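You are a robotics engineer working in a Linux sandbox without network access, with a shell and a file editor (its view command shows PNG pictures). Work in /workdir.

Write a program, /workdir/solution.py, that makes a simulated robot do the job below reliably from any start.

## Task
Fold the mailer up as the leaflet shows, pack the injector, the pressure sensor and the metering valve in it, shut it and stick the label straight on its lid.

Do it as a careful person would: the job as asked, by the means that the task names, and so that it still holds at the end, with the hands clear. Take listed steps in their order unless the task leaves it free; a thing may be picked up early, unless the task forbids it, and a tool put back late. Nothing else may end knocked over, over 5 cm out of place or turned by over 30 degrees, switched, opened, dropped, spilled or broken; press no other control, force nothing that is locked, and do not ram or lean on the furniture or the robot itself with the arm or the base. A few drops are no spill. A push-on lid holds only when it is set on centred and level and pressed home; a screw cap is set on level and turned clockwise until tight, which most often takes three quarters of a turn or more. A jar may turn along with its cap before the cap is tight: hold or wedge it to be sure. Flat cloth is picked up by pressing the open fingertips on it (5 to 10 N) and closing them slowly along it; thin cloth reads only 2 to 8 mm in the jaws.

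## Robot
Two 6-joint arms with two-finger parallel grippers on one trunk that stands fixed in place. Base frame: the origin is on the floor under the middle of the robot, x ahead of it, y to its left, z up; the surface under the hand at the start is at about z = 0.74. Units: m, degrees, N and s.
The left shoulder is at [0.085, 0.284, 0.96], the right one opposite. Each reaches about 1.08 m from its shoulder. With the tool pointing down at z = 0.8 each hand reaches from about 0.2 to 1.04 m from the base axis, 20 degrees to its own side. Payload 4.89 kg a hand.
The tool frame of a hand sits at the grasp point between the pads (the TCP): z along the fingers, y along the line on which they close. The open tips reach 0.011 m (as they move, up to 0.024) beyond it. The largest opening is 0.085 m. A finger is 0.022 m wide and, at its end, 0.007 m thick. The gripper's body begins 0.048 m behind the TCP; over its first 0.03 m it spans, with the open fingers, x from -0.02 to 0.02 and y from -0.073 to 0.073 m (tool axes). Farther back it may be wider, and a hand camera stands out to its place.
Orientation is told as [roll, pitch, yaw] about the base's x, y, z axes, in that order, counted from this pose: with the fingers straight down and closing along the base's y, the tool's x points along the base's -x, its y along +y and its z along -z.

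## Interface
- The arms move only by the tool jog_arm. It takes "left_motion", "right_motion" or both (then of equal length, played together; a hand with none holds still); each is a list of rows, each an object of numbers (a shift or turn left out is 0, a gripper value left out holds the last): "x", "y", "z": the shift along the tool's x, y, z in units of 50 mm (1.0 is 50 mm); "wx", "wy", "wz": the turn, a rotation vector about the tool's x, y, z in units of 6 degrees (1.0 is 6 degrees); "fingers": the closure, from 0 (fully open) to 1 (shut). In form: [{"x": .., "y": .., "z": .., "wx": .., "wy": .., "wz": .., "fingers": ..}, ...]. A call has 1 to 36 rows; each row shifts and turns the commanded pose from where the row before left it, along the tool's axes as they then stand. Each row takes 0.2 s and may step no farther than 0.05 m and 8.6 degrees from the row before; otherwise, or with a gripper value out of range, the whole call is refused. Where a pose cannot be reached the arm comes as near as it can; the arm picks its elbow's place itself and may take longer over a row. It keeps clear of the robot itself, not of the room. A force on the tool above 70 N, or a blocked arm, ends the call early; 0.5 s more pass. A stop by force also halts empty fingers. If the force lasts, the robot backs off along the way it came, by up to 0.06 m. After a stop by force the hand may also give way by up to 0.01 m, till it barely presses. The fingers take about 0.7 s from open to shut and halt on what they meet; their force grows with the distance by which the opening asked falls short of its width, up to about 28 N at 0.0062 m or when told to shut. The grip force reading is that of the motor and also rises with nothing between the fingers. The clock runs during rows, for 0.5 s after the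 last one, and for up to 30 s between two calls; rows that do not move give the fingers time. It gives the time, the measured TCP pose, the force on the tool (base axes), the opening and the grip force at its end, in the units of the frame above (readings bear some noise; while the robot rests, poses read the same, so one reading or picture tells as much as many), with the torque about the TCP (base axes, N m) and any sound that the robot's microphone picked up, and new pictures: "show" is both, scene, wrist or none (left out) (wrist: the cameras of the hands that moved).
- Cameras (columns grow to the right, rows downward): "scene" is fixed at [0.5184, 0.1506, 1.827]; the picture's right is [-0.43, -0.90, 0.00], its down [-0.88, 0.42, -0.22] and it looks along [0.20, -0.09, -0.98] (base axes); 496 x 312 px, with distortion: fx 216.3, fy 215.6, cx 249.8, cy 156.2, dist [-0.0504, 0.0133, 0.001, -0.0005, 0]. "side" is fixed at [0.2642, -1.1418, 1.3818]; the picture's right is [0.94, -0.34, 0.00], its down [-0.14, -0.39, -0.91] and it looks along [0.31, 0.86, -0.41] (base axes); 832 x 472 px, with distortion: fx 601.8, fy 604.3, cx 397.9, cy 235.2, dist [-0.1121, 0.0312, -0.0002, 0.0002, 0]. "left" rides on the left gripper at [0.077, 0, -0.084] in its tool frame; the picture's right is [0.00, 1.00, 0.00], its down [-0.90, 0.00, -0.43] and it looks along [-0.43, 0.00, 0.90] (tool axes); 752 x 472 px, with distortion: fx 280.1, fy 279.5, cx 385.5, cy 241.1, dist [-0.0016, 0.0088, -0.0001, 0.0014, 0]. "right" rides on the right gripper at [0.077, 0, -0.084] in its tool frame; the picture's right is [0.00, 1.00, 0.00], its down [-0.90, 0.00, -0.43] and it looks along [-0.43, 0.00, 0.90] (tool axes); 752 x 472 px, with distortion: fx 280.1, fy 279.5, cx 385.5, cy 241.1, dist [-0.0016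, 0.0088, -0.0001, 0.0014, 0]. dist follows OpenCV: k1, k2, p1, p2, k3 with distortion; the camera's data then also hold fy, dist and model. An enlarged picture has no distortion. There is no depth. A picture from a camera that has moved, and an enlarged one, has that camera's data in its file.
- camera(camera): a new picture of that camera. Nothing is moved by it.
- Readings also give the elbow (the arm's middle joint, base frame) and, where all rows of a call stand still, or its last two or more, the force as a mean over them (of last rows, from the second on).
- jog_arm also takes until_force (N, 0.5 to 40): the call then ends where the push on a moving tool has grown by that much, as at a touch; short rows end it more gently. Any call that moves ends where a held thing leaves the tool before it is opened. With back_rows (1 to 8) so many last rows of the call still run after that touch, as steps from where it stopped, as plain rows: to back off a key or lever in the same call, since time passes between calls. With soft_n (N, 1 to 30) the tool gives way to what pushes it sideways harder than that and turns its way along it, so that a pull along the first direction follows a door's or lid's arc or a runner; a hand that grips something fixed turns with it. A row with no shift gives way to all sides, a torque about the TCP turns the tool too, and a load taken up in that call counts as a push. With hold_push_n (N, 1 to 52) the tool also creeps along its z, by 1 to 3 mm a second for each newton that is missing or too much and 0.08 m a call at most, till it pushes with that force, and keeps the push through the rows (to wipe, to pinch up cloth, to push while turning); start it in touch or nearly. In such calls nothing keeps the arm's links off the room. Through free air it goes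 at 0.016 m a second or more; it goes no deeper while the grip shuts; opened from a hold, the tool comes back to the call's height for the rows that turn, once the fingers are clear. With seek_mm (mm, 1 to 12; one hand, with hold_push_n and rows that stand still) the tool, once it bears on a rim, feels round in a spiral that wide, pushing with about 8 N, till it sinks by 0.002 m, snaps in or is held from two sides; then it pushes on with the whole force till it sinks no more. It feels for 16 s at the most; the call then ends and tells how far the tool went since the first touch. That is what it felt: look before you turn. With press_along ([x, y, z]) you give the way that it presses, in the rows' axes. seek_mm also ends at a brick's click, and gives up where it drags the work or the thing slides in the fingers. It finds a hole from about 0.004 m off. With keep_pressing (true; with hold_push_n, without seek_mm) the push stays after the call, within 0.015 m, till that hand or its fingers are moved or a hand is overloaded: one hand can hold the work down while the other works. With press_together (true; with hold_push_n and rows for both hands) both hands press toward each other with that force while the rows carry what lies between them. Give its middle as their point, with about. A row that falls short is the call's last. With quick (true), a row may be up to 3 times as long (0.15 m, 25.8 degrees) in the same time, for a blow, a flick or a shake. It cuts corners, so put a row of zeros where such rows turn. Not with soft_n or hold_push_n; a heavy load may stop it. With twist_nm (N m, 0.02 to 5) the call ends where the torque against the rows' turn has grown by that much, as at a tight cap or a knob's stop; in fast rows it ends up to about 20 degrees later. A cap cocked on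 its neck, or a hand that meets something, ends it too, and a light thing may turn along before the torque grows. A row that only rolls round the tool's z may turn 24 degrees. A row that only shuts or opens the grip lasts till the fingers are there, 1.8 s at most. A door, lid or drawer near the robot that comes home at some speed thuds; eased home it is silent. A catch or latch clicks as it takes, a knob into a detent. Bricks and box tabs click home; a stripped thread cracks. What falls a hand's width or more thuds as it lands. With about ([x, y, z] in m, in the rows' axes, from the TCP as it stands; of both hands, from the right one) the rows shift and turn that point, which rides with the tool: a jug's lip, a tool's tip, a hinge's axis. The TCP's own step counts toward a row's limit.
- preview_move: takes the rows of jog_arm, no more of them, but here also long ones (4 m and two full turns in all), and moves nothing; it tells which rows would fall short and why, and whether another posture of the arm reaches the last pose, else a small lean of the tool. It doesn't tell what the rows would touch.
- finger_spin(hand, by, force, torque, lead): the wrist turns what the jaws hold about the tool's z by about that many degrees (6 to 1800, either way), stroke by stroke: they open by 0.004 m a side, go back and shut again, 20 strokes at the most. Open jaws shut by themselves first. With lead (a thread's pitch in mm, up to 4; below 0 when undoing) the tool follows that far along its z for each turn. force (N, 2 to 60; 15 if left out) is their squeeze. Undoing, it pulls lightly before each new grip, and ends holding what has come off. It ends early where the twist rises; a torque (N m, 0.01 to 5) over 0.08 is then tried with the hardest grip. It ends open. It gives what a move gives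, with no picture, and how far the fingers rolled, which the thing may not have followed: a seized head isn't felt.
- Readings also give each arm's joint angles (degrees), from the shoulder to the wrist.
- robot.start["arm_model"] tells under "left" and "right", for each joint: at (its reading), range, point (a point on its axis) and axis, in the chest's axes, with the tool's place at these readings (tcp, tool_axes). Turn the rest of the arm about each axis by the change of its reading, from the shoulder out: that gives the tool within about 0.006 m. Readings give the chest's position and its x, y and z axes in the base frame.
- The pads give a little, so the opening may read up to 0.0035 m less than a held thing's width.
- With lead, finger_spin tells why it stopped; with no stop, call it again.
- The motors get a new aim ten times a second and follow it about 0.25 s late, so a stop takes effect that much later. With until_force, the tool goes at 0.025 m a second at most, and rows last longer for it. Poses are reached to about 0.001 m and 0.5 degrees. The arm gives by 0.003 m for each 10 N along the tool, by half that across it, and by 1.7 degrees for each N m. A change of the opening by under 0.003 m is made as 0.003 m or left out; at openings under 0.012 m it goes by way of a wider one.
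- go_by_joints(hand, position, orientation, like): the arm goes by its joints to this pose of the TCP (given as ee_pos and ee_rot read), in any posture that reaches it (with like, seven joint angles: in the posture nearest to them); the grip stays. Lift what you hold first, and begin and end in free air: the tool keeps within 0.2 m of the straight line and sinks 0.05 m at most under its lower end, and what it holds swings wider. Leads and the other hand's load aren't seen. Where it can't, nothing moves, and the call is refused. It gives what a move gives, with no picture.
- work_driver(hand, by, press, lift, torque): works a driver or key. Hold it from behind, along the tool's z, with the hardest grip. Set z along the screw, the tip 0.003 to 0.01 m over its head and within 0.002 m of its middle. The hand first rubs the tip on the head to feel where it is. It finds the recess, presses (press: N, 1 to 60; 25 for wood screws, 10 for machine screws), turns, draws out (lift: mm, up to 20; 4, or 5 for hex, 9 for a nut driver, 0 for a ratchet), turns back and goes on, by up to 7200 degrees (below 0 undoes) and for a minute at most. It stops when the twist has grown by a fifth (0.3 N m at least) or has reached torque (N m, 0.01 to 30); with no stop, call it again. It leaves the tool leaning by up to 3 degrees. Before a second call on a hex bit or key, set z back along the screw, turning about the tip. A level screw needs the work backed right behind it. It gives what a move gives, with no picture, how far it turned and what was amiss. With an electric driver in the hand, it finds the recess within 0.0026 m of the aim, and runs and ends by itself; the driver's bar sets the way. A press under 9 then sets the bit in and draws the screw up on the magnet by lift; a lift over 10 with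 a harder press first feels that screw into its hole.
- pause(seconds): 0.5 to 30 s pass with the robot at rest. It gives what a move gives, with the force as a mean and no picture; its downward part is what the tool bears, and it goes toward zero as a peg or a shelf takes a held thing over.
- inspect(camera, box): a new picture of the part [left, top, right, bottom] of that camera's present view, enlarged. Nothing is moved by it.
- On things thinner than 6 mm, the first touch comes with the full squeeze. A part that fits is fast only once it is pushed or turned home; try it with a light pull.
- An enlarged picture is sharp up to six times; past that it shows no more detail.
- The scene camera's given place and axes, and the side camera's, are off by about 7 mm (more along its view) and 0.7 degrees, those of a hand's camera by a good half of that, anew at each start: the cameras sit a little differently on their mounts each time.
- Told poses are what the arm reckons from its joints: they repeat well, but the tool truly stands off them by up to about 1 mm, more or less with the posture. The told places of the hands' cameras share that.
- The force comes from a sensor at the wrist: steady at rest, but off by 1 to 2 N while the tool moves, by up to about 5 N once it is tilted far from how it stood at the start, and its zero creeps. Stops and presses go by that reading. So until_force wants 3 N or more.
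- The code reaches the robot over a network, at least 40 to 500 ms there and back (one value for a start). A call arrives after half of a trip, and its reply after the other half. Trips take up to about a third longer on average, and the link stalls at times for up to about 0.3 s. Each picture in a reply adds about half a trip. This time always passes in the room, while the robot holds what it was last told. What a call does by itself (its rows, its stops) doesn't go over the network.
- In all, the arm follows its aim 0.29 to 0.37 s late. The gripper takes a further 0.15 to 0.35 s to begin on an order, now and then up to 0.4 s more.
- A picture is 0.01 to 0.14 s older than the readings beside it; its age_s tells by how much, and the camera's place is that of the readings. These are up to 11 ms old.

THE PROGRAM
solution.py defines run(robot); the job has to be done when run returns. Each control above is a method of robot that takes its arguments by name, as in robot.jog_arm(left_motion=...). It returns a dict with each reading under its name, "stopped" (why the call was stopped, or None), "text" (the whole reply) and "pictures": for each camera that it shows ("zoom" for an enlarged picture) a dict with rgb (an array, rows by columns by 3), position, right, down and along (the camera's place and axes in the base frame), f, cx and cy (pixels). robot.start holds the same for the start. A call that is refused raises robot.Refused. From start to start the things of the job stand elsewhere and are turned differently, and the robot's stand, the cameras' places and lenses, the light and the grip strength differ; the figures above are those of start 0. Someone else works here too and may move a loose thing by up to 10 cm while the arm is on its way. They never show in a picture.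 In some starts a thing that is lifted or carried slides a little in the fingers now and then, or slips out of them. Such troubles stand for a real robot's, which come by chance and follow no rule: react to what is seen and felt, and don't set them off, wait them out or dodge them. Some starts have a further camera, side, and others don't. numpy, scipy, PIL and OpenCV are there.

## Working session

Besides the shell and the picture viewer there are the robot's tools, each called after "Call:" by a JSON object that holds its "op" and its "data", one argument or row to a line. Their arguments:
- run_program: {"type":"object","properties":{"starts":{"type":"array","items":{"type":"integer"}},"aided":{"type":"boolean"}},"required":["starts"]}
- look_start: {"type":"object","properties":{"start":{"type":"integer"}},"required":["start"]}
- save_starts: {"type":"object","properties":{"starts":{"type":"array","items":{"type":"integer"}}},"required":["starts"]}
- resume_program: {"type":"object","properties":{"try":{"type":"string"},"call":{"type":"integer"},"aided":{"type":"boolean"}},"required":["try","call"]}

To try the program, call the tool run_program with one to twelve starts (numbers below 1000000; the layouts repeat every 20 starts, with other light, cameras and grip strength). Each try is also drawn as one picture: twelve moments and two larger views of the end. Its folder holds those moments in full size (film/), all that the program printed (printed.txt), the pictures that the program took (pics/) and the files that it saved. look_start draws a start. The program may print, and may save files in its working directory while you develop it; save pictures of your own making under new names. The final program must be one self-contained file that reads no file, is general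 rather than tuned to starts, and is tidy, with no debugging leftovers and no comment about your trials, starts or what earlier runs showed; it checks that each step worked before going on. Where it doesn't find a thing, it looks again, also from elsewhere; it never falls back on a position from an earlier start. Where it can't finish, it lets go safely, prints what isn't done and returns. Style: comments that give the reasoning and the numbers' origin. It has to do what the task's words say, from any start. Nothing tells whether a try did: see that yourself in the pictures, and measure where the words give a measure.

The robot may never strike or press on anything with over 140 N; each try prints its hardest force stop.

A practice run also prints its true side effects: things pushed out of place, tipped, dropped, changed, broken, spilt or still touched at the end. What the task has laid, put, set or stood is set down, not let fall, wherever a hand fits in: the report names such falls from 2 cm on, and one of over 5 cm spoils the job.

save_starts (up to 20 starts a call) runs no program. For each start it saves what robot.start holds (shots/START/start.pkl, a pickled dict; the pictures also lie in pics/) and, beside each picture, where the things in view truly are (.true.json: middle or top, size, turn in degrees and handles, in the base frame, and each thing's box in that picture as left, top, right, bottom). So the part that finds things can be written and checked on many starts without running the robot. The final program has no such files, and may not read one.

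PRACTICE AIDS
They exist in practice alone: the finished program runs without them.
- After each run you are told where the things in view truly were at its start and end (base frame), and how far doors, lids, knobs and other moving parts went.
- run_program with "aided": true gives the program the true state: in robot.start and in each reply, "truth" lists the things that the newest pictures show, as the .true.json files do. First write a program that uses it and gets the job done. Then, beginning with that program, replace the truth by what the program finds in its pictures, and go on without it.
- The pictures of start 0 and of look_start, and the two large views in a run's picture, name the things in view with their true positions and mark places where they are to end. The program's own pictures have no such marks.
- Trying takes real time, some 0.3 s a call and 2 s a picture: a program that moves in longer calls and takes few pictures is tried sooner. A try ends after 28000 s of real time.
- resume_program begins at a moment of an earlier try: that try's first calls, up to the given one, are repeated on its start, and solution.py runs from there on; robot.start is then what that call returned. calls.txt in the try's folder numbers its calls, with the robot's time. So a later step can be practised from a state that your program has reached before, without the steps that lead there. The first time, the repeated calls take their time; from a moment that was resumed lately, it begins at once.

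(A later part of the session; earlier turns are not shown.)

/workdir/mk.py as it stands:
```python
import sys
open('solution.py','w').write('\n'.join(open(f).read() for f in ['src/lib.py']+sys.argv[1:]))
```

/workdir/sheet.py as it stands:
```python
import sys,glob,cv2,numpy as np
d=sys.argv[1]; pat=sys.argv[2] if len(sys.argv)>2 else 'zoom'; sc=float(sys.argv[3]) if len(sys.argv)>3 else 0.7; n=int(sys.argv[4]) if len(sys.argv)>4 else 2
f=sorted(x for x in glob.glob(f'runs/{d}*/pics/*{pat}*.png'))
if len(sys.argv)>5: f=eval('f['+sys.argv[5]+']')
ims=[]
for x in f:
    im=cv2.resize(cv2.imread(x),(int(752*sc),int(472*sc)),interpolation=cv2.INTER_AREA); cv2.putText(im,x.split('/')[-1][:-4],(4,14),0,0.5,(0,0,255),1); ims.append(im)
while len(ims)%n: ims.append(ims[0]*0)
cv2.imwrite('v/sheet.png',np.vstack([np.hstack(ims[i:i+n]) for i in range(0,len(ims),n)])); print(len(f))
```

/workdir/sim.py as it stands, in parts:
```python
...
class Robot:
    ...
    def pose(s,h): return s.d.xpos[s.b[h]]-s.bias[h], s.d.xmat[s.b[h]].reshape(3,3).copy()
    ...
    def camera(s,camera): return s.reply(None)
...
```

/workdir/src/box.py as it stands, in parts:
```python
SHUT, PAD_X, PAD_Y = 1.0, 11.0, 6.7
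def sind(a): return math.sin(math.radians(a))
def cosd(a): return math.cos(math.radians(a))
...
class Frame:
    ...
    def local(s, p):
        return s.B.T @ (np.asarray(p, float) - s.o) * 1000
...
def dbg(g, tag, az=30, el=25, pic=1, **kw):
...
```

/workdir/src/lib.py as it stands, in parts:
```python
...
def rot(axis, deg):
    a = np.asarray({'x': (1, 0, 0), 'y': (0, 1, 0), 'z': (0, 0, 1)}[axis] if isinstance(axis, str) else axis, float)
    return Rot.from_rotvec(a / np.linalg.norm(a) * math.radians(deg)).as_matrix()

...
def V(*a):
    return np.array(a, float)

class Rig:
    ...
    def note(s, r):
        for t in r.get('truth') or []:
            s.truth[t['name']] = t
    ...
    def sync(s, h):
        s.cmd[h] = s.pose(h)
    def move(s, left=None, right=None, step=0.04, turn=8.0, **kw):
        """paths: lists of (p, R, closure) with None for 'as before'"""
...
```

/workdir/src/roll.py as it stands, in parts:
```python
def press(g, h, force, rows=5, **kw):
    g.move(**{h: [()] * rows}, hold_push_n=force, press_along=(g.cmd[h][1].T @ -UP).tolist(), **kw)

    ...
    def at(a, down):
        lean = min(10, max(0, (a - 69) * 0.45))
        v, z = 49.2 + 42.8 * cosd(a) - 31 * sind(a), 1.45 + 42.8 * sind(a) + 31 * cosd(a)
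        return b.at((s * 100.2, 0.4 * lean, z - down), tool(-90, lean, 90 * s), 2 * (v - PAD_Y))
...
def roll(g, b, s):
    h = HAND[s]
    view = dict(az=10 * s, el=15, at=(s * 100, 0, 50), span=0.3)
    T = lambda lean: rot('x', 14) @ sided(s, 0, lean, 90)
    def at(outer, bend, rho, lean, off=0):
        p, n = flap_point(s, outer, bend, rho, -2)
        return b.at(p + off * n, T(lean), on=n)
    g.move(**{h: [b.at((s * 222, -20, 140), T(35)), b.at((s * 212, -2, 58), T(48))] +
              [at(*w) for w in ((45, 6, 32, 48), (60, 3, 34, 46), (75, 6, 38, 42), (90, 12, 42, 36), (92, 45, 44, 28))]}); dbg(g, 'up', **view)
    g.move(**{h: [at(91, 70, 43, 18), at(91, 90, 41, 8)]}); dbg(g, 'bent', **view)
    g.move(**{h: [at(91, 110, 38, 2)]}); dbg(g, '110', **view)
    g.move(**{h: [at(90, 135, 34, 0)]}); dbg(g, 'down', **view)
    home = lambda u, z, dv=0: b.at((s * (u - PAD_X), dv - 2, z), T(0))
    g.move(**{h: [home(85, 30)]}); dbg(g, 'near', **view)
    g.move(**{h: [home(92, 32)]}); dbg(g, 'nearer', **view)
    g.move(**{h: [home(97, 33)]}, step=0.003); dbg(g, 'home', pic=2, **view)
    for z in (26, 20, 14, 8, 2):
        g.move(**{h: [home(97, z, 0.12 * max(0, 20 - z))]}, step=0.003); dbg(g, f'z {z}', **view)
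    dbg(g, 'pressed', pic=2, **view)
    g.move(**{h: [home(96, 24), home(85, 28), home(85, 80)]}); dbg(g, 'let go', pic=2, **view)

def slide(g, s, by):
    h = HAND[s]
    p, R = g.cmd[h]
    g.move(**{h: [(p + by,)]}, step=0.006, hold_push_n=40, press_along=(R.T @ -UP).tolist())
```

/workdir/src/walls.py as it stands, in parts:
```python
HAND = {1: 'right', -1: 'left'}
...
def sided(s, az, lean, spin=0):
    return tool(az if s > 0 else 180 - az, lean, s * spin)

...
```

Call:
{"op": "resume_program", "data": {
  "try": "020_start14",
  "call": 58,
  "aided": true
}}

```text
start 14: the program ran to its end; ended at 173 s after 21 calls; force stops 0; side effects: wp box left back ear is still touched; wp box left front ear is still touched; wp box lid is still touched; wp box left dust is still touched; picture: runs/026_start14/film.png
truly, at the start (base frame, m): mailer middle [0.715, -0.007, 0.741], turned -85.0 degrees; injector middle [0.649, 0.325, 0.75], turned -84.0 degrees; mailer inside top [0.719, -0.007, 0.743], turned -85.0 degrees; pressure sensor middle [0.802, 0.307, 0.752], turned -74.0 degrees; metering valve middle [0.89, 0.216, 0.751], turned -115.0 degrees; label middle [0.722, -0.403, 0.816], turned -114.0 degrees; mailer right front ear middle [0.651, -0.134, 0.741], turned to -0.0 degrees (shut 90.0, open 0.0); mailer right inner wall middle [0.73, -0.195, 0.741], turned to 0.0 degrees (shut 90.0, open 0.0); mailer right wall top middle [0.728, -0.167, 0.741], turned to 0.0 degrees (shut 90.0, open 0.0); mailer right outer wall middle [0.725, -0.137, 0.741], turned to -0.0 degrees (shut 90.0, open 0.0); mailer front wall middle [0.64, -0.013, 0.741], turned to 0.0 degrees (shut 90.0, open 0.0); mailer right back ear middle [0.798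, -0.122, 0.741], turned to 0.0 degrees (shut 90.0, open 0.0); label feeder middle [0.77, -0.424, 0.777], turned -114.0 degrees; mailer left inner wall middle [0.7, 0.181, 0.741], turned to 0.0 degrees (shut 90.0, open 0.0); mailer left wall top middle [0.702, 0.152, 0.741], turned to -0.0 degrees (shut 90.0, open 0.0); mailer left outer wall middle [0.704, 0.122, 0.741], turned to -0.0 degrees (shut 90.0, open 0.0)
truly, at the end (base frame, m): mailer middle [0.669, -0.035, 0.743], turned -91.0 degrees; injector middle [0.649, 0.325, 0.75], turned -84.0 degrees; mailer inside top [0.673, -0.036, 0.744], turned -91.0 degrees; pressure sensor middle [0.802, 0.307, 0.752], turned -74.0 degrees; metering valve middle [0.89, 0.216, 0.751], turned -115.0 degrees; label middle [0.722, -0.403, 0.816], turned -114.0 degrees; mailer left back ear middle [0.699, 0.066, 0.767], turned to 83.7 degrees (shut 90.0, open 0.0); mailer left front ear middle [0.644, 0.067, 0.766], turned to 85.4 degrees (shut 90.0, open 0.0); mailer left outer wall middle [0.672, 0.09, 0.756], turned to 33.0 degrees (shut 90.0, open 0.0); mailer left wall top middle [0.673, 0.116, 0.772], turned to 1.2 degrees (shut 90.0, open 0.0); mailer right inner wall middle [0.666, -0.145, 0.805], turned to 54.1 degrees (shut 90.0, open 0.0); mailer left lid wing middle [0.723, 0.075, 0.842], turned to -1.4 degrees (shut 90.0, open 0.0); mailer left inner wall middle [0.673, 0.139, 0.788], turned to 1.3 degrees (shut 90.0, open 0.0); mailer right lid wing middle [0.717, -0.146, 0.845], turned to 0.0 degrees (shut 90.0, open 0.0); mailer right front ear middle [0.639, -0.135, 0.769], turned to 88.8 degrees (shut 90.0, open 0.0); mailer right wall top middle [0.666, -0.169, 0.791], turned to 46.4 degrees (shut 90.0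, open 0.0)
truly, parts that move: mailer right front ear turns from 90 (shut) to 0 (open) degrees: -0 at the start, -0 to 89.7 on the way, 88.8 at the end; mailer right inner wall turns from 90 (shut) to 0 (open) degrees: 0 at the start, 0 to 95.3 on the way, 54.1 at the end; mailer right wall top turns from 90 (shut) to 0 (open) degrees: 0 at the start, 0 to 82.6 on the way, 46.4 at the end; mailer right outer wall turns from 90 (shut) to 0 (open) degrees: -0 at the start, -0 to 90.5 on the way, 89.1 at the end; mailer front wall turns from 90 (shut) to 0 (open) degrees: 0 at the start, 0 to 92.1 on the way, 92.1 at the end; mailer right back ear turns from 90 (shut) to 0 (open) degrees: 0 at the start, 0 to 92 on the way, 89.4 at the end; mailer left inner wall turns from 90 (shut) to 0 (open) degrees: 0 at the start, 0 to 1.3 on the way, 1.3 at the end; mailer left wall top turns from 90 (shut) to 0 (open) degrees: -0 at the start, -0 to 1.2 on the way, 1.2 at the end
[on ears] t=146 low=48 lbe=88 lfe=90 bw=73 fw=72 (0.670 -0.030 -91.0 t0) L F[1, -1, 8] e4 g86 R F[0, 0, 0] e0 g0
[braced] t=149 lfe=90 lbe=87 low=48 fw=92 bw=91 lid=-4 (0.670 -0.030 -91.0 t0) L F[-6, 1, 17] e5 g25 R F[-1, 0, -1] e0 g0
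[up] t=155 riw=14 lbe=88 lfe=90 low=48 rwt=33 row=90 (0.670 -0.030 -91.0 t0) L F[-1, -1, 9] e6 g17 R F[0, 0, 2] e1 g0
[bent] t=156 riw=16 lbe=87 lfe=90 low=48 rwt=68 row=90 rfe=90 (0.670 -0.030 -91.0 t0) L F[0, -1, 8] e6 g17 R F[0, -1, 4] e1 g0
[110] t=157 riw=33 lbe=87 lfe=90 low=48 rwt=71 row=90 rfe=89 (0.670 -0.030 -91.0 t0) L F[-2, 0, 9] e7 g17 R F[1, 2, 4] e1 g0
[down] t=158 riw=55 rwt=76 lbe=87 lfe=90 low=48 row=88 rfe=89 rbe=92 (0.670 -0.030 -91.0 t0) L F[-2, -1, 10] e7 g17 R F[1, 3, 2] e1 g0
[near] t=160 riw=72 rwt=83 row=88 lbe=87 lfe=90 low=48 rfe=89 rbe=89 (0.670 -0.030 -91.0 t0) L F[-2, -1, 10] e7 g17 R F[0, 2, 3] e1 g0
[nearer] t=161 rwt=82 riw=85 row=89 rfe=89 lbe=86 lfe=89 low=46 rbe=89 (0.670 -0.032 -91.0 t0) L F[-1, -1, 10] e7 g17 R F[0, 4, 0] e2 g0
[home] t=162 rwt=82 riw=86 row=89 rfe=89 lbe=85 lfe=86 low=41 rbe=89 (0.670 -0.034 -91.0 t0) L F[-1, -3, 10] e7 g17 R F[0, 7, 0] e3 g0
[z 26] t=164 rwt=81 riw=86 row=89 rfe=89 lbe=85 lfe=86 low=40 rbe=89 (0.670 -0.034 -91.0 t0) L F[-1, -4, 9] e7 g17 R F[0, 8, 6] e4 g0
[z 20] t=165 riw=86 rwt=81 row=89 rfe=89 lbe=85 lfe=86 low=39 rbe=89 (0.670 -0.034 -91.0 t0) L F[-1, -4, 9] e7 g17 R F[-1, 11, 10] e5 g0
[z 14] t=167 riw=86 rwt=81 row=89 rfe=89 lbe=85 lfe=86 rbe=89 low=38 (0.670 -0.034 -91.0 t0) L F[-1, -5, 9] e7 g17 R F[0, 12, 11] e6 g0
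[z 8] t=168 riw=92 row=89 rwt=77 rfe=89 lbe=84 lfe=86 rbe=89 low=35 (0.670 -0.035 -91.0 t0) L F[-1, -5, 9] e7 g17 R F[-2, 11, 12] e6 g0
[z 2] t=170 riw=95 row=89 rfe=89 rwt=76 rbe=89 lfe=86 lbe=84 low=34 (0.670 -0.035 -91.0 t0) L F[-1, -5, 9] e7 g17 R F[0, 9, 23] e10 g0
[pressed] t=170 riw=95 row=89 rfe=89 rwt=76 rbe=89 lfe=86 lbe=84 low=34 (0.670 -0.035 -91.0 t0) L F[-1, -5, 9] e7 g17 R F[0, 9, 23] e10 g0
[let go] t=173 lbe=84 lfe=85 low=33 riw=54 rfe=89 rwt=46 (0.669 -0.035 -91.0 t1) L F[-1, -2, 9] e7 g17 R F[-1, 0, 0] e1 g0
```

```bash
cd /workdir && python3 - <<'E'
s=open('src/roll.py').read()
a=s.index("    g.move(**{h: [home(85, 30)]})"); b=s.index('def slide(')
s=s[:a]+'''    g.move(**{h: [home(85, 27)]}); dbg(g, 'near', **view)
    g.move(**{h: [home(92, 26)]}); dbg(g, 'nearer', **view)
    g.move(**{h: [home(97.5, 26)]}, step=0.003); dbg(g, 'home', pic=2, **view)
    for z in (20, 14, 8, 2, -4):
        g.move(**{h: [home(97.5, z, 0.12 * max(0, 16 - z))]}, step=0.003); dbg(g, f'z {z} {b.local(g.pose(h)[0] + g.pose(h)[1][:, 2] * 0.0237).round(1)}', **view)
    o = HAND[-s]
    g.sync(o)
    p, R = g.cmd[o]
    for dz in (0, 4, 10, 30):
        g.move(**{o: [(p + V(0, 0, dz / 1000),)]}, step=0.004); dbg(g, f'release {dz}', pic=0)
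    dbg(g, 'pressed', pic=2, **view)
    g.sync(h)
    g.move(**{h: [home(96, 24), home(85, 28), home(85, 80)]}); dbg(g, 'let go', pic=2, **view)

'''+s[b:]
open('src/roll.py','w').write(s)
E
cat > src/r5.py <<'E'
def run(robot):
    g = Rig(robot)
    g.note(robot.camera(camera='scene'))
    roll(g, Frame((0.670, -0.030), -91), 1)
E
python3 mk.py src/box.py src/walls.py src/roll.py src/r5.py
```

```text
(no output)
```

Call:
{"op": "resume_program", "data": {
  "try": "021_start14",
  "call": 70,
  "aided": true
}}

```text
start 14: the program ran to its end; ended at 195 s after 22 calls; force stops 5, the hardest at 76 N; side effects: wp box right inner is still touched; picture: runs/027_start14/film.png
truly, at the start (base frame, m): mailer middle [0.715, -0.007, 0.741], turned -85.0 degrees; injector middle [0.649, 0.325, 0.75], turned -84.0 degrees; mailer inside top [0.719, -0.007, 0.743], turned -85.0 degrees; pressure sensor middle [0.802, 0.307, 0.752], turned -74.0 degrees; metering valve middle [0.89, 0.216, 0.751], turned -115.0 degrees; label middle [0.722, -0.403, 0.816], turned -114.0 degrees; mailer right front ear middle [0.651, -0.134, 0.741], turned to -0.0 degrees (shut 90.0, open 0.0); mailer right inner wall middle [0.73, -0.195, 0.741], turned to 0.0 degrees (shut 90.0, open 0.0); mailer right wall top middle [0.728, -0.167, 0.741], turned to 0.0 degrees (shut 90.0, open 0.0); mailer right outer wall middle [0.725, -0.137, 0.741], turned to -0.0 degrees (shut 90.0, open 0.0); mailer front wall middle [0.64, -0.013, 0.741], turned to 0.0 degrees (shut 90.0, open 0.0); mailer right back ear middle [0.798, -0.122, 0.741], turned to 0.0 degrees (shut 90.0, open 0.0); label feeder middle [0.77, -0.424, 0.777], turned -114.0 degrees; mailer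 left inner wall middle [0.7, 0.181, 0.741], turned to 0.0 degrees (shut 90.0, open 0.0); mailer left wall top middle [0.702, 0.152, 0.741], turned to -0.0 degrees (shut 90.0, open 0.0); mailer left outer wall middle [0.704, 0.122, 0.741], turned to -0.0 degrees (shut 90.0, open 0.0)
truly, at the end (base frame, m): mailer middle [0.669, -0.027, 0.741], turned -91.0 degrees; injector middle [0.649, 0.325, 0.75], turned -84.0 degrees; mailer inside top [0.673, -0.027, 0.743], turned -91.0 degrees; pressure sensor middle [0.802, 0.307, 0.752], turned -74.0 degrees; metering valve middle [0.89, 0.216, 0.751], turned -115.0 degrees; label middle [0.722, -0.403, 0.816], turned -114.0 degrees; mailer right inner wall middle [0.667, -0.11, 0.807], turned to 14.8 degrees (shut 90.0, open 0.0); mailer right wall top middle [0.667, -0.136, 0.796], turned to 63.0 degrees (shut 90.0, open 0.0); mailer left wall top middle [0.672, 0.114, 0.783], turned to 1.2 degrees (shut 90.0, open 0.0); mailer left back ear middle [0.71, 0.073, 0.773], turned to 86.7 degrees (shut 90.0, open 0.0); mailer left inner wall middle [0.672, 0.133, 0.806], turned to 1.2 degrees (shut 90.0, open 0.0); mailer left front ear middle [0.633, 0.074, 0.772], turned to 89.0 degrees (shut 90.0, open 0.0); mailer left outer wall middle [0.672, 0.094, 0.761], turned to 47.8 degrees (shut 90.0, open 0.0); mailer right front ear middle [0.628, -0.126, 0.772], turned to 88.8 degrees (shut 90.0, open 0.0); mailer right outer wall middle [0.667, -0.135, 0.768], turned to 80.3 degrees (shut 90.0, open 0.0); mailer right back ear middle [0.706, -0.127, 0.773], turned to 92.2 degrees (shut 90.0, open 0.0)
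truly, parts that move: mailer right front ear turns from 90 (shut) to 0 (open) degrees: -0 at the start, -0 to 89.6 on the way, 88.8 at the end; mailer right inner wall turns from 90 (shut) to 0 (open) degrees: 0 at the start, 0 to 22.4 on the way, 14.8 at the end; mailer right wall top turns from 90 (shut) to 0 (open) degrees: 0 at the start, 0 to 82.4 on the way, 63 at the end; mailer right outer wall turns from 90 (shut) to 0 (open) degrees: -0 at the start, -0 to 90.2 on the way, 80.3 at the end; mailer front wall turns from 90 (shut) to 0 (open) degrees: 0 at the start, 0 to 93 on the way, 93 at the end; mailer right back ear turns from 90 (shut) to 0 (open) degrees: 0 at the start, 0 to 92.2 on the way, 92.2 at the end; mailer left inner wall turns from 90 (shut) to 0 (open) degrees: 0 at the start, 0 to 1.3 on the way, 1.2 at the end; mailer left wall top turns from 90 (shut) to 0 (open) degrees: -0 at the start, -0 to 1.2 on the way, 1.2 at the end
s so far: 2, the hardest at 76 N', 'stopped in row 14 (right hand): the force on the tool passed its limit at 75 N (the readings are from after the stop); the commanded pose is now the measured one']
[z 14 [75.1  0.8 57.6]] t=178 riw=19 lbe=88 rwt=82 low=48 lfe=90 row=80 rfe=89 (0.671 -0.031 -91.0 t0) L F[0, 1, 4] e3 g16 R F[-4, 1, 7] e0 g0
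   >> ['stops so far: 3, the hardest at 76 N', 'stopped in row 13 (right hand): the force on the tool passed its limit at 76 N (the readings are from after the stop); the commanded pose is now the measured one']
[z 8 [75.4  1.1 57.6]] t=181 riw=20 lbe=88 rwt=82 low=48 lfe=90 row=79 rfe=89 rbe=92 (0.671 -0.031 -91.0 t0) L F[-1, 0, 4] e5 g15 R F[-4, 1, 7] e0 g0
   >> ['stops so far: 4, the hardest at 76 N', 'stopped in row 13 (right hand): the force on the tool passed its limit at 75 N (the readings are from after the stop); the commanded pose is now the measured one']
[z 2 [75.9  1.7 57.6]] t=184 riw=20 rwt=81 lbe=88 lfe=90 low=48 row=79 rfe=89 rbe=92 (0.671 -0.031 -91.0 t0) L F[-2, 0, 3] e5 g15 R F[-4, 0, 6] e0 g0
   >> ['stops so far: 5, the hardest at 76 N', 'stopped in row 13 (right hand): the force on the tool passed its limit at 75 N (the readings are from after the stop); the commanded pose is now the measured one']
[z -4 [76.4  1.8 57.8]] t=188 riw=21 rwt=81 lbe=88 lfe=89 low=48 row=79 rfe=89 rbe=92 (0.672 -0.031 -91.0 t0) L F[-2, 0, 2] e6 g15 R F[-2, 0, 7] e0 g0
   >> ['stops so far: 5, the hardest at 76 N']
[release 0] t=189 riw=20 rwt=81 lbe=88 lfe=89 low=48 row=79 rfe=89 rbe=92 (0.672 -0.031 -91.0 t0) L F[-2, 0, 2] e0 g15 R F[-4, 0, 7] e0 g0
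   >> ['stops so far: 5, the hardest at 76 N']
[release 4] t=190 riw=20 rwt=81 lbe=88 lfe=89 low=48 row=79 rfe=89 rbe=92 (0.673 -0.031 -91.0 t0) L F[-3, 0, 2] e1 g14 R F[-3, 1, 7] e1 g0
   >> ['stops so far: 5, the hardest at 76 N']
[release 10] t=191 riw=20 rwt=81 lbe=87 lfe=89 low=48 row=79 rfe=89 rbe=92 (0.673 -0.031 -91.0 t0) L F[0, -1, -1] e2 g14 R F[-3, 0, 7] e1 g0
   >> ['stops so far: 5, the hardest at 76 N']
[release 30] t=193 riw=20 rwt=81 row=79 rfe=89 rbe=92 lbe=87 lfe=89 low=48 (0.673 -0.031 -91.0 t0) L F[-1, -1, -1] e2 g14 R F[-3, 0, 7] e1 g0
[pressed] t=193 riw=20 rwt=81 row=79 rfe=89 rbe=92 lbe=87 lfe=89 low=48 (0.673 -0.031 -91.0 t0) L F[-1, -1, -1] e2 g14 R F[-3, 0, 7] e1 g0
   >> ['stops so far: 5, the hardest at 76 N']
[let go] t=195 riw=15 rwt=63 lbe=87 lfe=89 low=48 rfe=89 row=80 rbe=92 (0.669 -0.027 -91.0 t0) L F[0, 0, 0] e2 g14 R F[-1, 0, 0] e4 g0
```

```bash
cd /workdir && head -12 runs/027_start14/printed.txt | cut -c1-200; python3 sheet.py 027 zoom 1.0 2
```

```text
[up] t=166 riw=14 lbe=87 lfe=90 low=48 rwt=31 row=90 (0.670 -0.030 -91.0 t0) L F[-6, 3, 32] e0 g18 R F[0, -2, 1] e1 g0
[bent] t=168 riw=13 lbe=87 lfe=90 low=48 rwt=70 row=90 rfe=90 (0.670 -0.030 -91.0 t0) L F[-6, 2, 30] e0 g18 R F[0, 0, 2] e1 g0
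[110] t=169 riw=22 lbe=87 lfe=90 low=48 rwt=71 row=90 rfe=90 (0.670 -0.030 -91.0 t0) L F[-6, 2, 29] e0 g18 R F[0, 4, 11] e6 g0
[down] t=170 riw=22 lbe=87 lfe=90 low=48 rwt=72 row=89 rfe=90 (0.670 -0.030 -91.0 t0) L F[-4, 1, 29] e0 g18 R F[-3, 17, 31] e18 g0
[near] t=171 riw=22 lbe=87 lfe=90 low=48 rwt=72 row=88 rfe=90 (0.670 -0.030 -91.0 t0) L F[-3, 0, 29] e0 g18 R F[-9, 31, 56] e32 g0
[nearer] t=172 riw=17 lbe=87 lfe=90 low=48 rwt=78 row=87 rfe=90 (0.670 -0.030 -91.0 t0) L F[-3, 0, 30] e0 g18 R F[-6, 32, 58] e33 g0
[home] t=173 riw=17 lbe=87 lfe=90 low=48 rwt=82 row=81 rfe=90 (0.670 -0.030 -91.0 t0) L F[-3, 0, 29] e0 g18 R F[-4, 31, 58] e33 g0
   >> ['stops so far: 1, the hardest at 76 N', 'stopped in row 2 (right hand): the force on the tool passed its limit at 76 N (the readings are from after the stop); the commanded pose is now the meas
[z 20 [74.6  0.6 57.6]] t=175 riw=18 lbe=87 lfe=90 low=48 rwt=82 row=80 rfe=89 (0.671 -0.031 -91.0 t0) L F[-3, 0, 6] e2 g16 R F[-5, 0, 9] e0 g0
   >> ['stops so far: 2, the hardest at 76 N', 'stopped in row 14 (right hand): the force on the tool passed its limit at 75 N (the readings are from after the stop); the commanded pose is now the mea
[z 14 [75.1  0.8 57.6]] t=178 riw=19 lbe=88 rwt=82 low=48 lfe=90 row=80 rfe=89 (0.671 -0.031 -91.0 t0) L F[0, 1, 4] e3 g16 R F[-4, 1, 7] e0 g0
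   >> ['stops so far: 3, the hardest at 76 N', 'stopped in row 13 (right hand): the force on the tool passed its limit at 76 N (the readings are from after the stop); the commanded pose is now the mea
3
```

View /workdir/v/sheet.png

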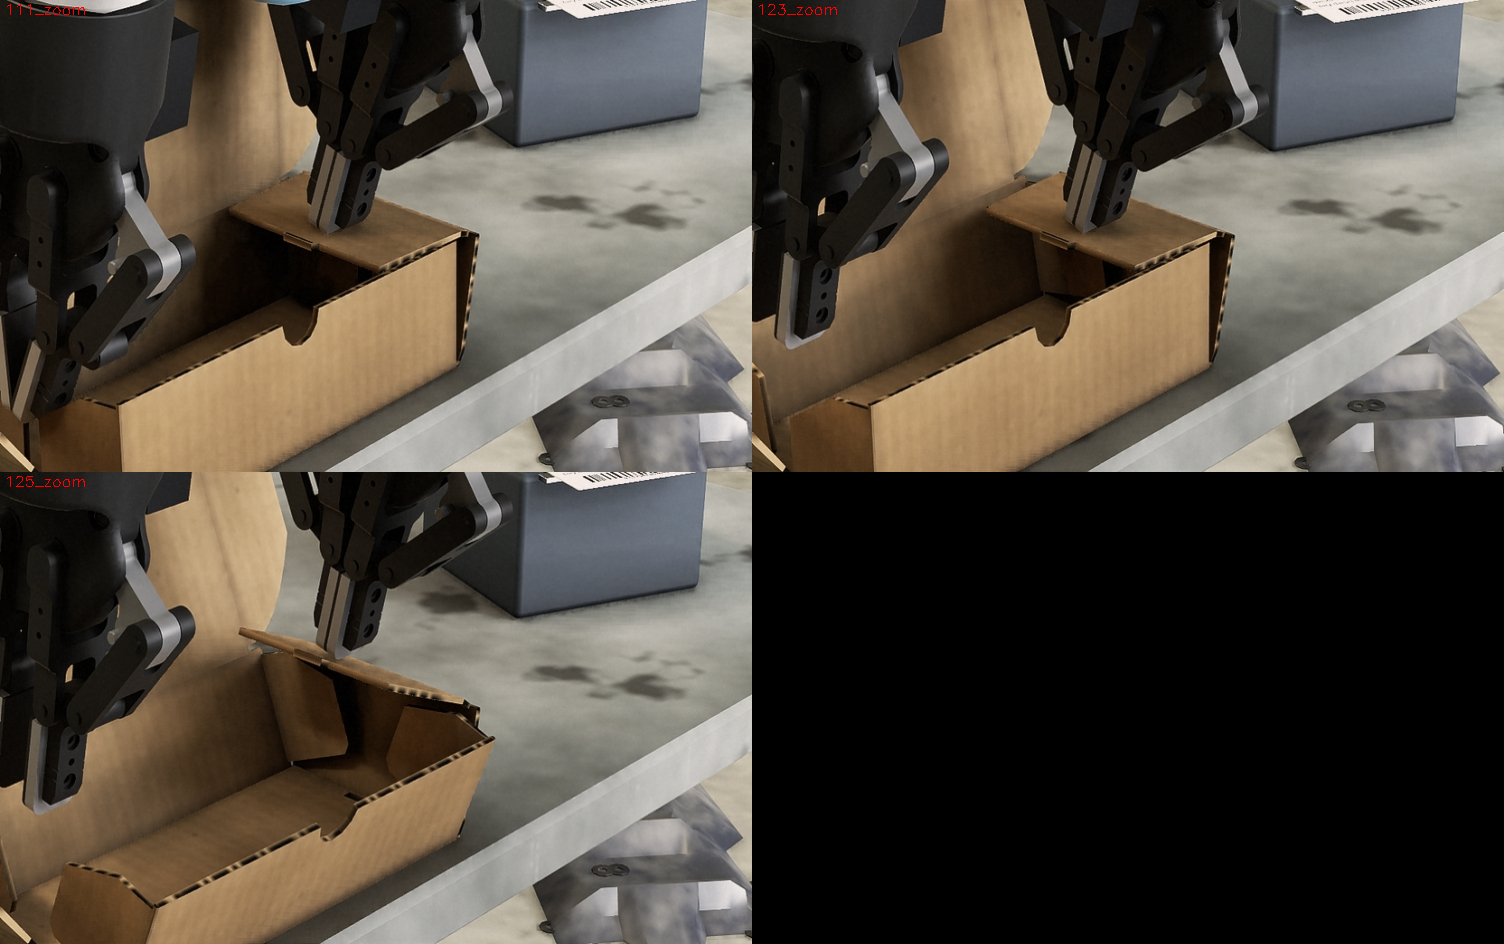

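```bash
cd /workdir
tail -24 runs/026_start14/calls.txt | cut -c1-150
```

```text
56 134.2 s jog_arm
57 135.7 s jog_arm
58 138.8 s jog_arm
59 139.0 s camera
60 143.6 s jog_arm
61 146.3 s jog_arm
62 148.7 s jog_arm
63 154.7 s jog_arm
64 156.4 s jog_arm
65 157.4 s jog_arm
66 158.5 s jog_arm
67 159.5 s jog_arm
68 160.6 s jog_arm
69 161.8 s jog_arm
70 162.1 s camera
71 162.3 s inspect
72 163.9 s jog_arm
73 165.1 s jog_arm
74 166.7 s jog_arm
75 168.2 s jog_arm
76 169.6 s jog_arm
77 169.9 s inspect
78 172.6 s jog_arm
79 172.8 s inspect
```

```bash
cd /workdir && cat > src/r5.py <<'E'
def run(robot):
    g = Rig(robot)
    g.note(robot.camera(camera='scene'))
    b, s, h = Frame((0.670, -0.030), -91), 1, 'right'
    press(g, 'left', 38, keep_pressing=True); dbg(g, 'firm', pic=0)
    T = lambda lean: rot('x', 14) @ sided(s, 0, lean, 90)
    def foot(u, z, lean=-12):
        n = V(-s * cosd(20), 0, sind(20))
        return b.at((s * u, -2, z), T(lean), on=n)
    tip = lambda: b.local(g.pose(h)[0] + g.pose(h)[1][:, 2] * 0.0237).round(1)
    for u, z in ((76, 19), (83, 15), (89, 14), (93, 15), (96, 16), (99, 16), (102, 16), (100, 12), (100, 8)):
        g.move(right=[foot(u, z)], step=0.004); dbg(g, f'{u} {z} {tip()}', pic=0)
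    dbg(g, 'in', pic=2, at=(100, 0, 50), span=0.3)
    g.move(right=[foot(90, 12)], step=0.004); dbg(g, 'off', pic=0)
E
python3 mk.py src/box.py src/walls.py src/roll.py src/r5.py
```

```text
(no output)
```

Call:
{"op": "resume_program", "data": {
  "try": "026_start14",
  "call": 66,
  "aided": true
}}

```text
start 14: the program ran to its end; ended at 174 s after 14 calls; force stops 0; side effects: wp box left back ear is still touched; wp box right inner is still touched; wp box front is still touched; wp box left front ear is still touched; wp box lid is still touched; picture: runs/028_start14/film.png
truly, at the start (base frame, m): mailer middle [0.715, -0.007, 0.741], turned -85.0 degrees; injector middle [0.649, 0.325, 0.75], turned -84.0 degrees; mailer inside top [0.719, -0.007, 0.743], turned -85.0 degrees; pressure sensor middle [0.802, 0.307, 0.752], turned -74.0 degrees; metering valve middle [0.89, 0.216, 0.751], turned -115.0 degrees; label middle [0.722, -0.403, 0.816], turned -114.0 degrees; mailer right front ear middle [0.651, -0.134, 0.741], turned to -0.0 degrees (shut 90.0, open 0.0); mailer right inner wall middle [0.73, -0.195, 0.741], turned to 0.0 degrees (shut 90.0, open 0.0); mailer right wall top middle [0.728, -0.167, 0.741], turned to 0.0 degrees (shut 90.0, open 0.0); mailer right outer wall middle [0.725, -0.137, 0.741], turned to -0.0 degrees (shut 90.0, open 0.0); mailer front wall middle [0.64, -0.013, 0.741], turned to 0.0 degrees (shut 90.0, open 0.0); mailer right back ear middle [0.798, -0.122, 0.741], turned to 0.0 degrees (shut 90.0, open 0.0); label feeder middle [0.77, -0.424, 0.777], turned -114.0 degrees; mailer left inner wall middle [0.7, 0.181, 0.741], turned to 0.0 degrees (shut 90.0, open 0.0); mailer left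 wall top middle [0.702, 0.152, 0.741], turned to -0.0 degrees (shut 90.0, open 0.0); mailer left outer wall middle [0.704, 0.122, 0.741], turned to -0.0 degrees (shut 90.0, open 0.0)
truly, at the end (base frame, m): mailer middle [0.67, -0.032, 0.741], turned -91.0 degrees; injector middle [0.649, 0.325, 0.75], turned -84.0 degrees; mailer inside top [0.674, -0.032, 0.743], turned -91.0 degrees; pressure sensor middle [0.802, 0.307, 0.752], turned -74.0 degrees; metering valve middle [0.89, 0.216, 0.751], turned -115.0 degrees; label middle [0.722, -0.403, 0.816], turned -114.0 degrees; mailer right inner wall middle [0.668, -0.126, 0.772], turned to 104.3 degrees (shut 90.0, open 0.0); mailer right outer wall middle [0.668, -0.135, 0.768], turned to 89.6 degrees (shut 90.0, open 0.0); mailer right wall top middle [0.668, -0.132, 0.796], turned to 68.5 degrees (shut 90.0, open 0.0); mailer right front ear middle [0.641, -0.131, 0.766], turned to 89.4 degrees (shut 90.0, open 0.0); mailer left back ear middle [0.699, 0.068, 0.766], turned to 87.6 degrees (shut 90.0, open 0.0); mailer left front ear middle [0.644, 0.068, 0.766], turned to 90.1 degrees (shut 90.0, open 0.0); mailer left outer wall middle [0.672, 0.089, 0.761], turned to 47.8 degrees (shut 90.0, open 0.0); mailer left wall top middle [0.672, 0.109, 0.783], turned to 1.2 degrees (shut 90.0, open 0.0); mailer right back ear middle [0.696, -0.132, 0.766], turned to 89.5 degrees (shut 90.0, open 0.0); mailer left inner wall middle [0.673, 0.128, 0.806], turned to 1.3 degrees (shut 90.0, open 0.0)
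truly, parts that move: mailer right front ear turns from 90 (shut) to 0 (open) degrees: -0 at the start, -0 to 89.7 on the way, 89.4 at the end; mailer right inner wall turns from 90 (shut) to 0 (open) degrees: 0 at the start, 0 to 110.8 on the way, 104.3 at the end; mailer right wall top turns from 90 (shut) to 0 (open) degrees: 0 at the start, 0 to 77.4 on the way, 68.5 at the end; mailer right outer wall turns from 90 (shut) to 0 (open) degrees: -0 at the start, -0 to 90.5 on the way, 89.6 at the end; mailer front wall turns from 90 (shut) to 0 (open) degrees: 0 at the start, 0 to 92.1 on the way, 92.1 at the end; mailer right back ear turns from 90 (shut) to 0 (open) degrees: 0 at the start, 0 to 92 on the way, 89.5 at the end; mailer left inner wall turns from 90 (shut) to 0 (open) degrees: 0 at the start, 0 to 1.3 on the way, 1.3 at the end; mailer left wall top turns from 90 (shut) to 0 (open) degrees: -0 at the start, -0 to 1.2 on the way, 1.2 at the end
[firm] t=160 riw=54 rwt=76 lbe=88 lfe=90 low=48 row=88 rfe=89 rbe=92 (0.670 -0.030 -91.0 t0) L F[-6, 1, 37] e1 g20 R F[1, 3, 2] e1 g0
[76 19 [66.7 -2.4 22.3]] t=162 riw=73 lbe=88 lfe=90 rwt=77 low=48 row=88 rfe=89 rbe=92 (0.670 -0.030 -91.0 t0) L F[-5, 0, 37] e1 g20 R F[-1, 1, 2] e0 g0
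[83 15 [73.6 -1.9 18.2]] t=164 riw=85 rwt=77 row=88 rfe=89 lbe=88 lfe=90 low=48 rbe=89 (0.670 -0.030 -91.0 t0) L F[-5, 1, 37] e1 g20 R F[0, 2, 2] e0 g0
[89 14 [78.1 -2.2 16.9]] t=165 riw=94 rwt=75 row=89 rfe=89 lbe=88 lfe=90 low=48 rbe=89 (0.670 -0.030 -91.0 t0) L F[-6, 1, 37] e1 g20 R F[1, 7, 1] e2 g0
[93 15 [80.7 -2.4 17. ]] t=166 riw=99 rwt=74 row=89 rfe=89 lbe=88 lfe=90 low=48 rbe=89 (0.670 -0.030 -91.0 t0) L F[-6, 0, 37] e1 g20 R F[1, 9, 0] e3 g0
[96 16 [83.  -2.8 17.9]] t=168 riw=106 rwt=70 row=90 rfe=89 lbe=88 lfe=90 low=48 rbe=89 (0.670 -0.031 -91.0 t0) L F[-5, 0, 37] e2 g20 R F[1, 11, 0] e4 g0
[99 16 [85.8 -2.9 17.9]] t=169 riw=110 rwt=70 row=90 rfe=90 lbe=88 lfe=90 low=48 rbe=90 (0.670 -0.031 -91.0 t0) L F[-5, -1, 37] e2 g20 R F[0, 11, 0] e4 g0
[102 16 [86.7 -3.  18.5]] t=170 riw=110 rwt=70 row=90 rfe=90 lbe=88 lfe=90 low=48 rbe=90 (0.670 -0.032 -91.0 t0) L F[-4, -2, 37] e2 g20 R F[0, 17, 0] e6 g0
[100 12 [87.  -3.  17.5]] t=171 riw=111 rwt=69 row=90 rfe=90 lbe=88 lfe=90 low=48 rbe=90 (0.670 -0.032 -91.0 t0) L F[-4, -3, 37] e2 g20 R F[-1, 10, 6] e4 g0
[100 8 [86.9 -2.7 16.7]] t=172 riw=111 row=90 rwt=69 rfe=90 lbe=88 lfe=90 low=48 rbe=90 (0.670 -0.032 -91.0 t0) L F[-3, -3, 36] e2 g20 R F[-2, 10, 12] e6 g0
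[in] t=172 riw=111 row=90 rwt=69 rfe=90 lbe=88 lfe=90 low=48 rbe=90 (0.670 -0.032 -91.0 t0) L F[-3, -3, 36] e2 g20 R F[-2, 10, 12] e6 g0
[off] t=174 riw=104 row=90 rwt=68 rfe=89 lbe=88 lfe=90 low=48 rbe=90 (0.670 -0.032 -91.0 t0) L F[-4, -2, 37] e2 g20 R F[2, -2, 5] e2 g0
```

```bash
cd /workdir
cat > src/r5.py <<'E'
def run(robot):
    g = Rig(robot)
    g.note(robot.camera(camera='scene'))
    b, s, h = Frame((0.670, -0.031), -91), 1, 'right'
    T = lambda lean: rot('x', 14) @ sided(s, 0, lean, 90)
    home = lambda u, z, lean=0, dv=0: b.at((s * (u - PAD_X), dv - 2, z), T(lean))
    tip = lambda: b.local(g.pose(h)[0] + g.pose(h)[1][:, 2] * 0.0237).round(1)
    g.move(right=[home(97, 25, -8), home(97.5, 27, 0)], step=0.004); dbg(g, f'upright {tip()}', pic=0)
    for z in (20, 14, 8, 2):
        g.move(right=[home(97.5, z, 0, 0.12 * max(0, 16 - z))], step=0.004); dbg(g, f'{z} {tip()}', pic=0)
    dbg(g, 'in', pic=2, at=(100, 0, 50), span=0.3)
    g.sync('left'); p, R = g.cmd['left']
    for dz in (0, 6, 14):
        g.move(left=[(p + V(0, 0, dz / 1000),)], step=0.004); dbg(g, f'release {dz} {tip()}', pic=0)
    for u in (96, 94.5, 93, 96, 99):
        g.move(right=[home(u, -2, 0, 2)], step=0.004); dbg(g, f'u {u} {tip()}', pic=0)
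    dbg(g, 'in', pic=2, at=(100, 0, 50), span=0.3)
E
python3 mk.py src/box.py src/walls.py src/roll.py src/r5.py; tail -15 runs/028_start14/calls.txt
```

```text
66 158.5 s jog_arm
67 158.6 s camera
68 160.5 s jog_arm
69 162.4 s jog_arm
70 163.8 s jog_arm
71 165.1 s jog_arm
72 166.5 s jog_arm
73 167.5 s jog_arm
74 168.6 s jog_arm
75 169.7 s jog_arm
76 171.0 s jog_arm
77 172.1 s jog_arm
78 172.2 s camera
79 172.4 s inspect
80 174.0 s jog_arm
```

Call:
{"op": "resume_program", "data": {
  "try": "028_start14",
  "call": 74,
  "aided": true
}}

```text
start 14: the program ran to its end; ended at 185 s after 17 calls; force stops 0; side effects: wp box left back ear is still touched; wp box front is still touched; wp box left front ear is still touched; wp box lid is still touched; wp box right inner is still touched; picture: runs/029_start14/film.png
truly, at the start (base frame, m): mailer middle [0.715, -0.007, 0.741], turned -85.0 degrees; injector middle [0.649, 0.325, 0.75], turned -84.0 degrees; mailer inside top [0.719, -0.007, 0.743], turned -85.0 degrees; pressure sensor middle [0.802, 0.307, 0.752], turned -74.0 degrees; metering valve middle [0.89, 0.216, 0.751], turned -115.0 degrees; label middle [0.722, -0.403, 0.816], turned -114.0 degrees; mailer right front ear middle [0.651, -0.134, 0.741], turned to -0.0 degrees (shut 90.0, open 0.0); mailer right inner wall middle [0.73, -0.195, 0.741], turned to 0.0 degrees (shut 90.0, open 0.0); mailer right wall top middle [0.728, -0.167, 0.741], turned to 0.0 degrees (shut 90.0, open 0.0); mailer right outer wall middle [0.725, -0.137, 0.741], turned to -0.0 degrees (shut 90.0, open 0.0); mailer front wall middle [0.64, -0.013, 0.741], turned to 0.0 degrees (shut 90.0, open 0.0); mailer right back ear middle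 [0.798, -0.122, 0.741], turned to 0.0 degrees (shut 90.0, open 0.0); label feeder middle [0.77, -0.424, 0.777], turned -114.0 degrees; mailer left inner wall middle [0.7, 0.181, 0.741], turned to 0.0 degrees (shut 90.0, open 0.0); mailer left wall top middle [0.702, 0.152, 0.741], turned to -0.0 degrees (shut 90.0, open 0.0); mailer left outer wall middle [0.704, 0.122, 0.741], turned to -0.0 degrees (shut 90.0, open 0.0)
truly, at the end (base frame, m): mailer middle [0.671, -0.034, 0.741], turned -91.0 degrees; injector middle [0.649, 0.325, 0.75], turned -84.0 degrees; mailer inside top [0.675, -0.034, 0.743], turned -91.0 degrees; pressure sensor middle [0.802, 0.307, 0.752], turned -74.0 degrees; metering valve middle [0.89, 0.216, 0.751], turned -115.0 degrees; label middle [0.722, -0.403, 0.816], turned -114.0 degrees; mailer right inner wall middle [0.67, -0.131, 0.768], turned to 85.0 degrees (shut 90.0, open 0.0); mailer right outer wall middle [0.669, -0.138, 0.768], turned to 89.5 degrees (shut 90.0, open 0.0); mailer right wall top middle [0.67, -0.135, 0.794], turned to 94.2 degrees (shut 90.0, open 0.0); mailer right front ear middle [0.642, -0.134, 0.766], turned to 89.4 degrees (shut 90.0, open 0.0); mailer left front ear middle [0.644, 0.067, 0.766], turned to 86.0 degrees (shut 90.0, open 0.0); mailer left back ear middle [0.7, 0.067, 0.766], turned to 84.4 degrees (shut 90.0, open 0.0); mailer left outer wall middle [0.672, 0.091, 0.756], turned to 33.2 degrees (shut 90.0, open 0.0); mailer left wall top middle [0.673, 0.116, 0.773], turned to 1.2 degrees (shut 90.0, open 0.0); mailer left lid wing middle [0.723, 0.076, 0.842], turned to -1.4 degrees (shut 90.0, open 0.0); mailer left inner wall middle [0.673, 0.14, 0.789], turned to 1.3 degrees (shut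 90.0, open 0.0)
truly, parts that move: mailer right front ear turns from 90 (shut) to 0 (open) degrees: -0 at the start, -0 to 89.4 on the way, 89.4 at the end; mailer right inner wall turns from 90 (shut) to 0 (open) degrees: 0 at the start, 0 to 111 on the way, 85 at the end; mailer right wall top turns from 90 (shut) to 0 (open) degrees: 0 at the start, 0 to 94.9 on the way, 94.2 at the end; mailer right outer wall turns from 90 (shut) to 0 (open) degrees: -0 at the start, -0 to 90 on the way, 89.5 at the end; mailer front wall turns from 90 (shut) to 0 (open) degrees: 0 at the start, 0 to 91.5 on the way, 91.5 at the end; mailer right back ear turns from 90 (shut) to 0 (open) degrees: 0 at the start, 0 to 92 on the way, 89.4 at the end; mailer left inner wall turns from 90 (shut) to 0 (open) degrees: 0 at the start, 0 to 1.3 on the way, 1.3 at the end; mailer left wall top turns from 90 (shut) to 0 (open) degrees: -0 at the start, -0 to 1.2 on the way, 1.2 at the end
[upright [86.  -2.6 26.3]] t=170 riw=110 rwt=69 row=90 lbe=86 low=48 lfe=89 rbe=90 (0.671 -0.033 -91.0 t1) L F[-3, -2, 37] e1 g20 R F[0, 12, -4] e1 g0
[20 [87.5 -2.2 21.2]] t=172 riw=111 rwt=69 row=90 lbe=86 low=48 lfe=89 rbe=90 (0.671 -0.034 -91.0 t0) L F[-2, -5, 36] e2 g20 R F[-2, 8, 2] e1 g0
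[14 [87.5 -2.2 21.1]] t=173 riw=110 rwt=70 row=90 lbe=86 low=47 lfe=89 rbe=90 (0.671 -0.034 -91.0 t0) L F[-1, -4, 37] e2 g20 R F[-5, 8, 14] e7 g0
   >> ['heard: click']
[8 [87.4 -2.2 19.2]] t=174 riw=94 rwt=86 row=90 lbe=86 lfe=88 low=46 rbe=89 (0.671 -0.034 -91.0 t0) L F[0, -4, 37] e2 g20 R F[-7, 7, 24] e11 g0
[2 [85.9 -0.6 14.1]] t=176 riw=86 row=90 rwt=95 rbe=89 lbe=86 lfe=88 low=44 (0.671 -0.034 -91.0 t0) L F[-4, -3, 41] e1 g20 R F[-2, 16, 19] e12 g0
[in] t=176 riw=86 row=90 rwt=95 rbe=89 lbe=86 lfe=88 low=44 (0.671 -0.034 -91.0 t0) L F[-4, -3, 41] e1 g20 R F[-2, 16, 19] e12 g0
[release 0 [85.7 -0.4 13.1]] t=177 riw=86 row=90 rwt=95 rfe=89 rbe=89 lbe=86 lfe=88 low=43 (0.671 -0.034 -91.0 t0) L F[-1, -3, 37] e0 g20 R F[-2, 14, 22] e11 g0
[release 6 [86.  -0.2 12.6]] t=178 riw=86 row=90 rwt=95 rfe=89 rbe=89 lbe=85 lfe=88 low=40 (0.671 -0.034 -91.0 t0) L F[2, -5, 25] e6 g18 R F[-2, 13, 22] e11 g0
[release 14 [86.1 -0.2 12.5]] t=180 riw=86 row=90 rwt=95 rfe=89 rbe=89 lbe=85 lfe=86 low=35 (0.671 -0.034 -91.0 t0) L F[2, -4, 10] e13 g17 R F[-2, 13, 22] e11 g0
[u 96 [86.2  1.  10.9]] t=181 riw=86 row=90 rwt=95 rfe=89 rbe=89 lbe=84 lfe=86 low=34 (0.671 -0.034 -91.0 t0) L F[2, -4, 10] e13 g17 R F[0, 6, 27] e13 g0
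[u 94.5 [86.1  1.5 10.4]] t=182 riw=86 row=90 rwt=94 rfe=89 rbe=89 lfe=86 lbe=84 low=34 (0.671 -0.034 -91.0 t0) L F[1, -3, 11] e13 g17 R F[1, 4, 25] e13 g0
[u 93 [85.7  2.  10.1]] t=183 riw=85 row=90 rwt=94 rfe=89 rbe=89 lfe=86 lbe=84 low=34 (0.671 -0.034 -91.0 t0) L F[1, -3, 11] e13 g17 R F[2, 0, 25] e13 g0
[u 96 [85.7  1.9 10. ]] t=184 riw=85 row=90 rwt=94 rfe=89 rbe=89 lfe=86 lbe=84 low=34 (0.671 -0.034 -91.0 t0) L F[0, -3, 11] e13 g17 R F[0, 7, 26] e12 g0
[u 99 [85.9  1.9 10. ]] t=185 riw=85 row=90 rwt=94 rfe=89 rbe=89 lfe=86 lbe=84 low=33 (0.671 -0.034 -91.0 t0) L F[0, -4, 11] e13 g17 R F[3, 17, 24] e13 g0
[in] t=185 riw=85 row=90 rwt=94 rfe=89 rbe=89 lfe=86 lbe=84 low=33 (0.671 -0.034 -91.0 t0) L F[0, -4, 11] e13 g17 R F[3, 17, 24] e13 g0
```

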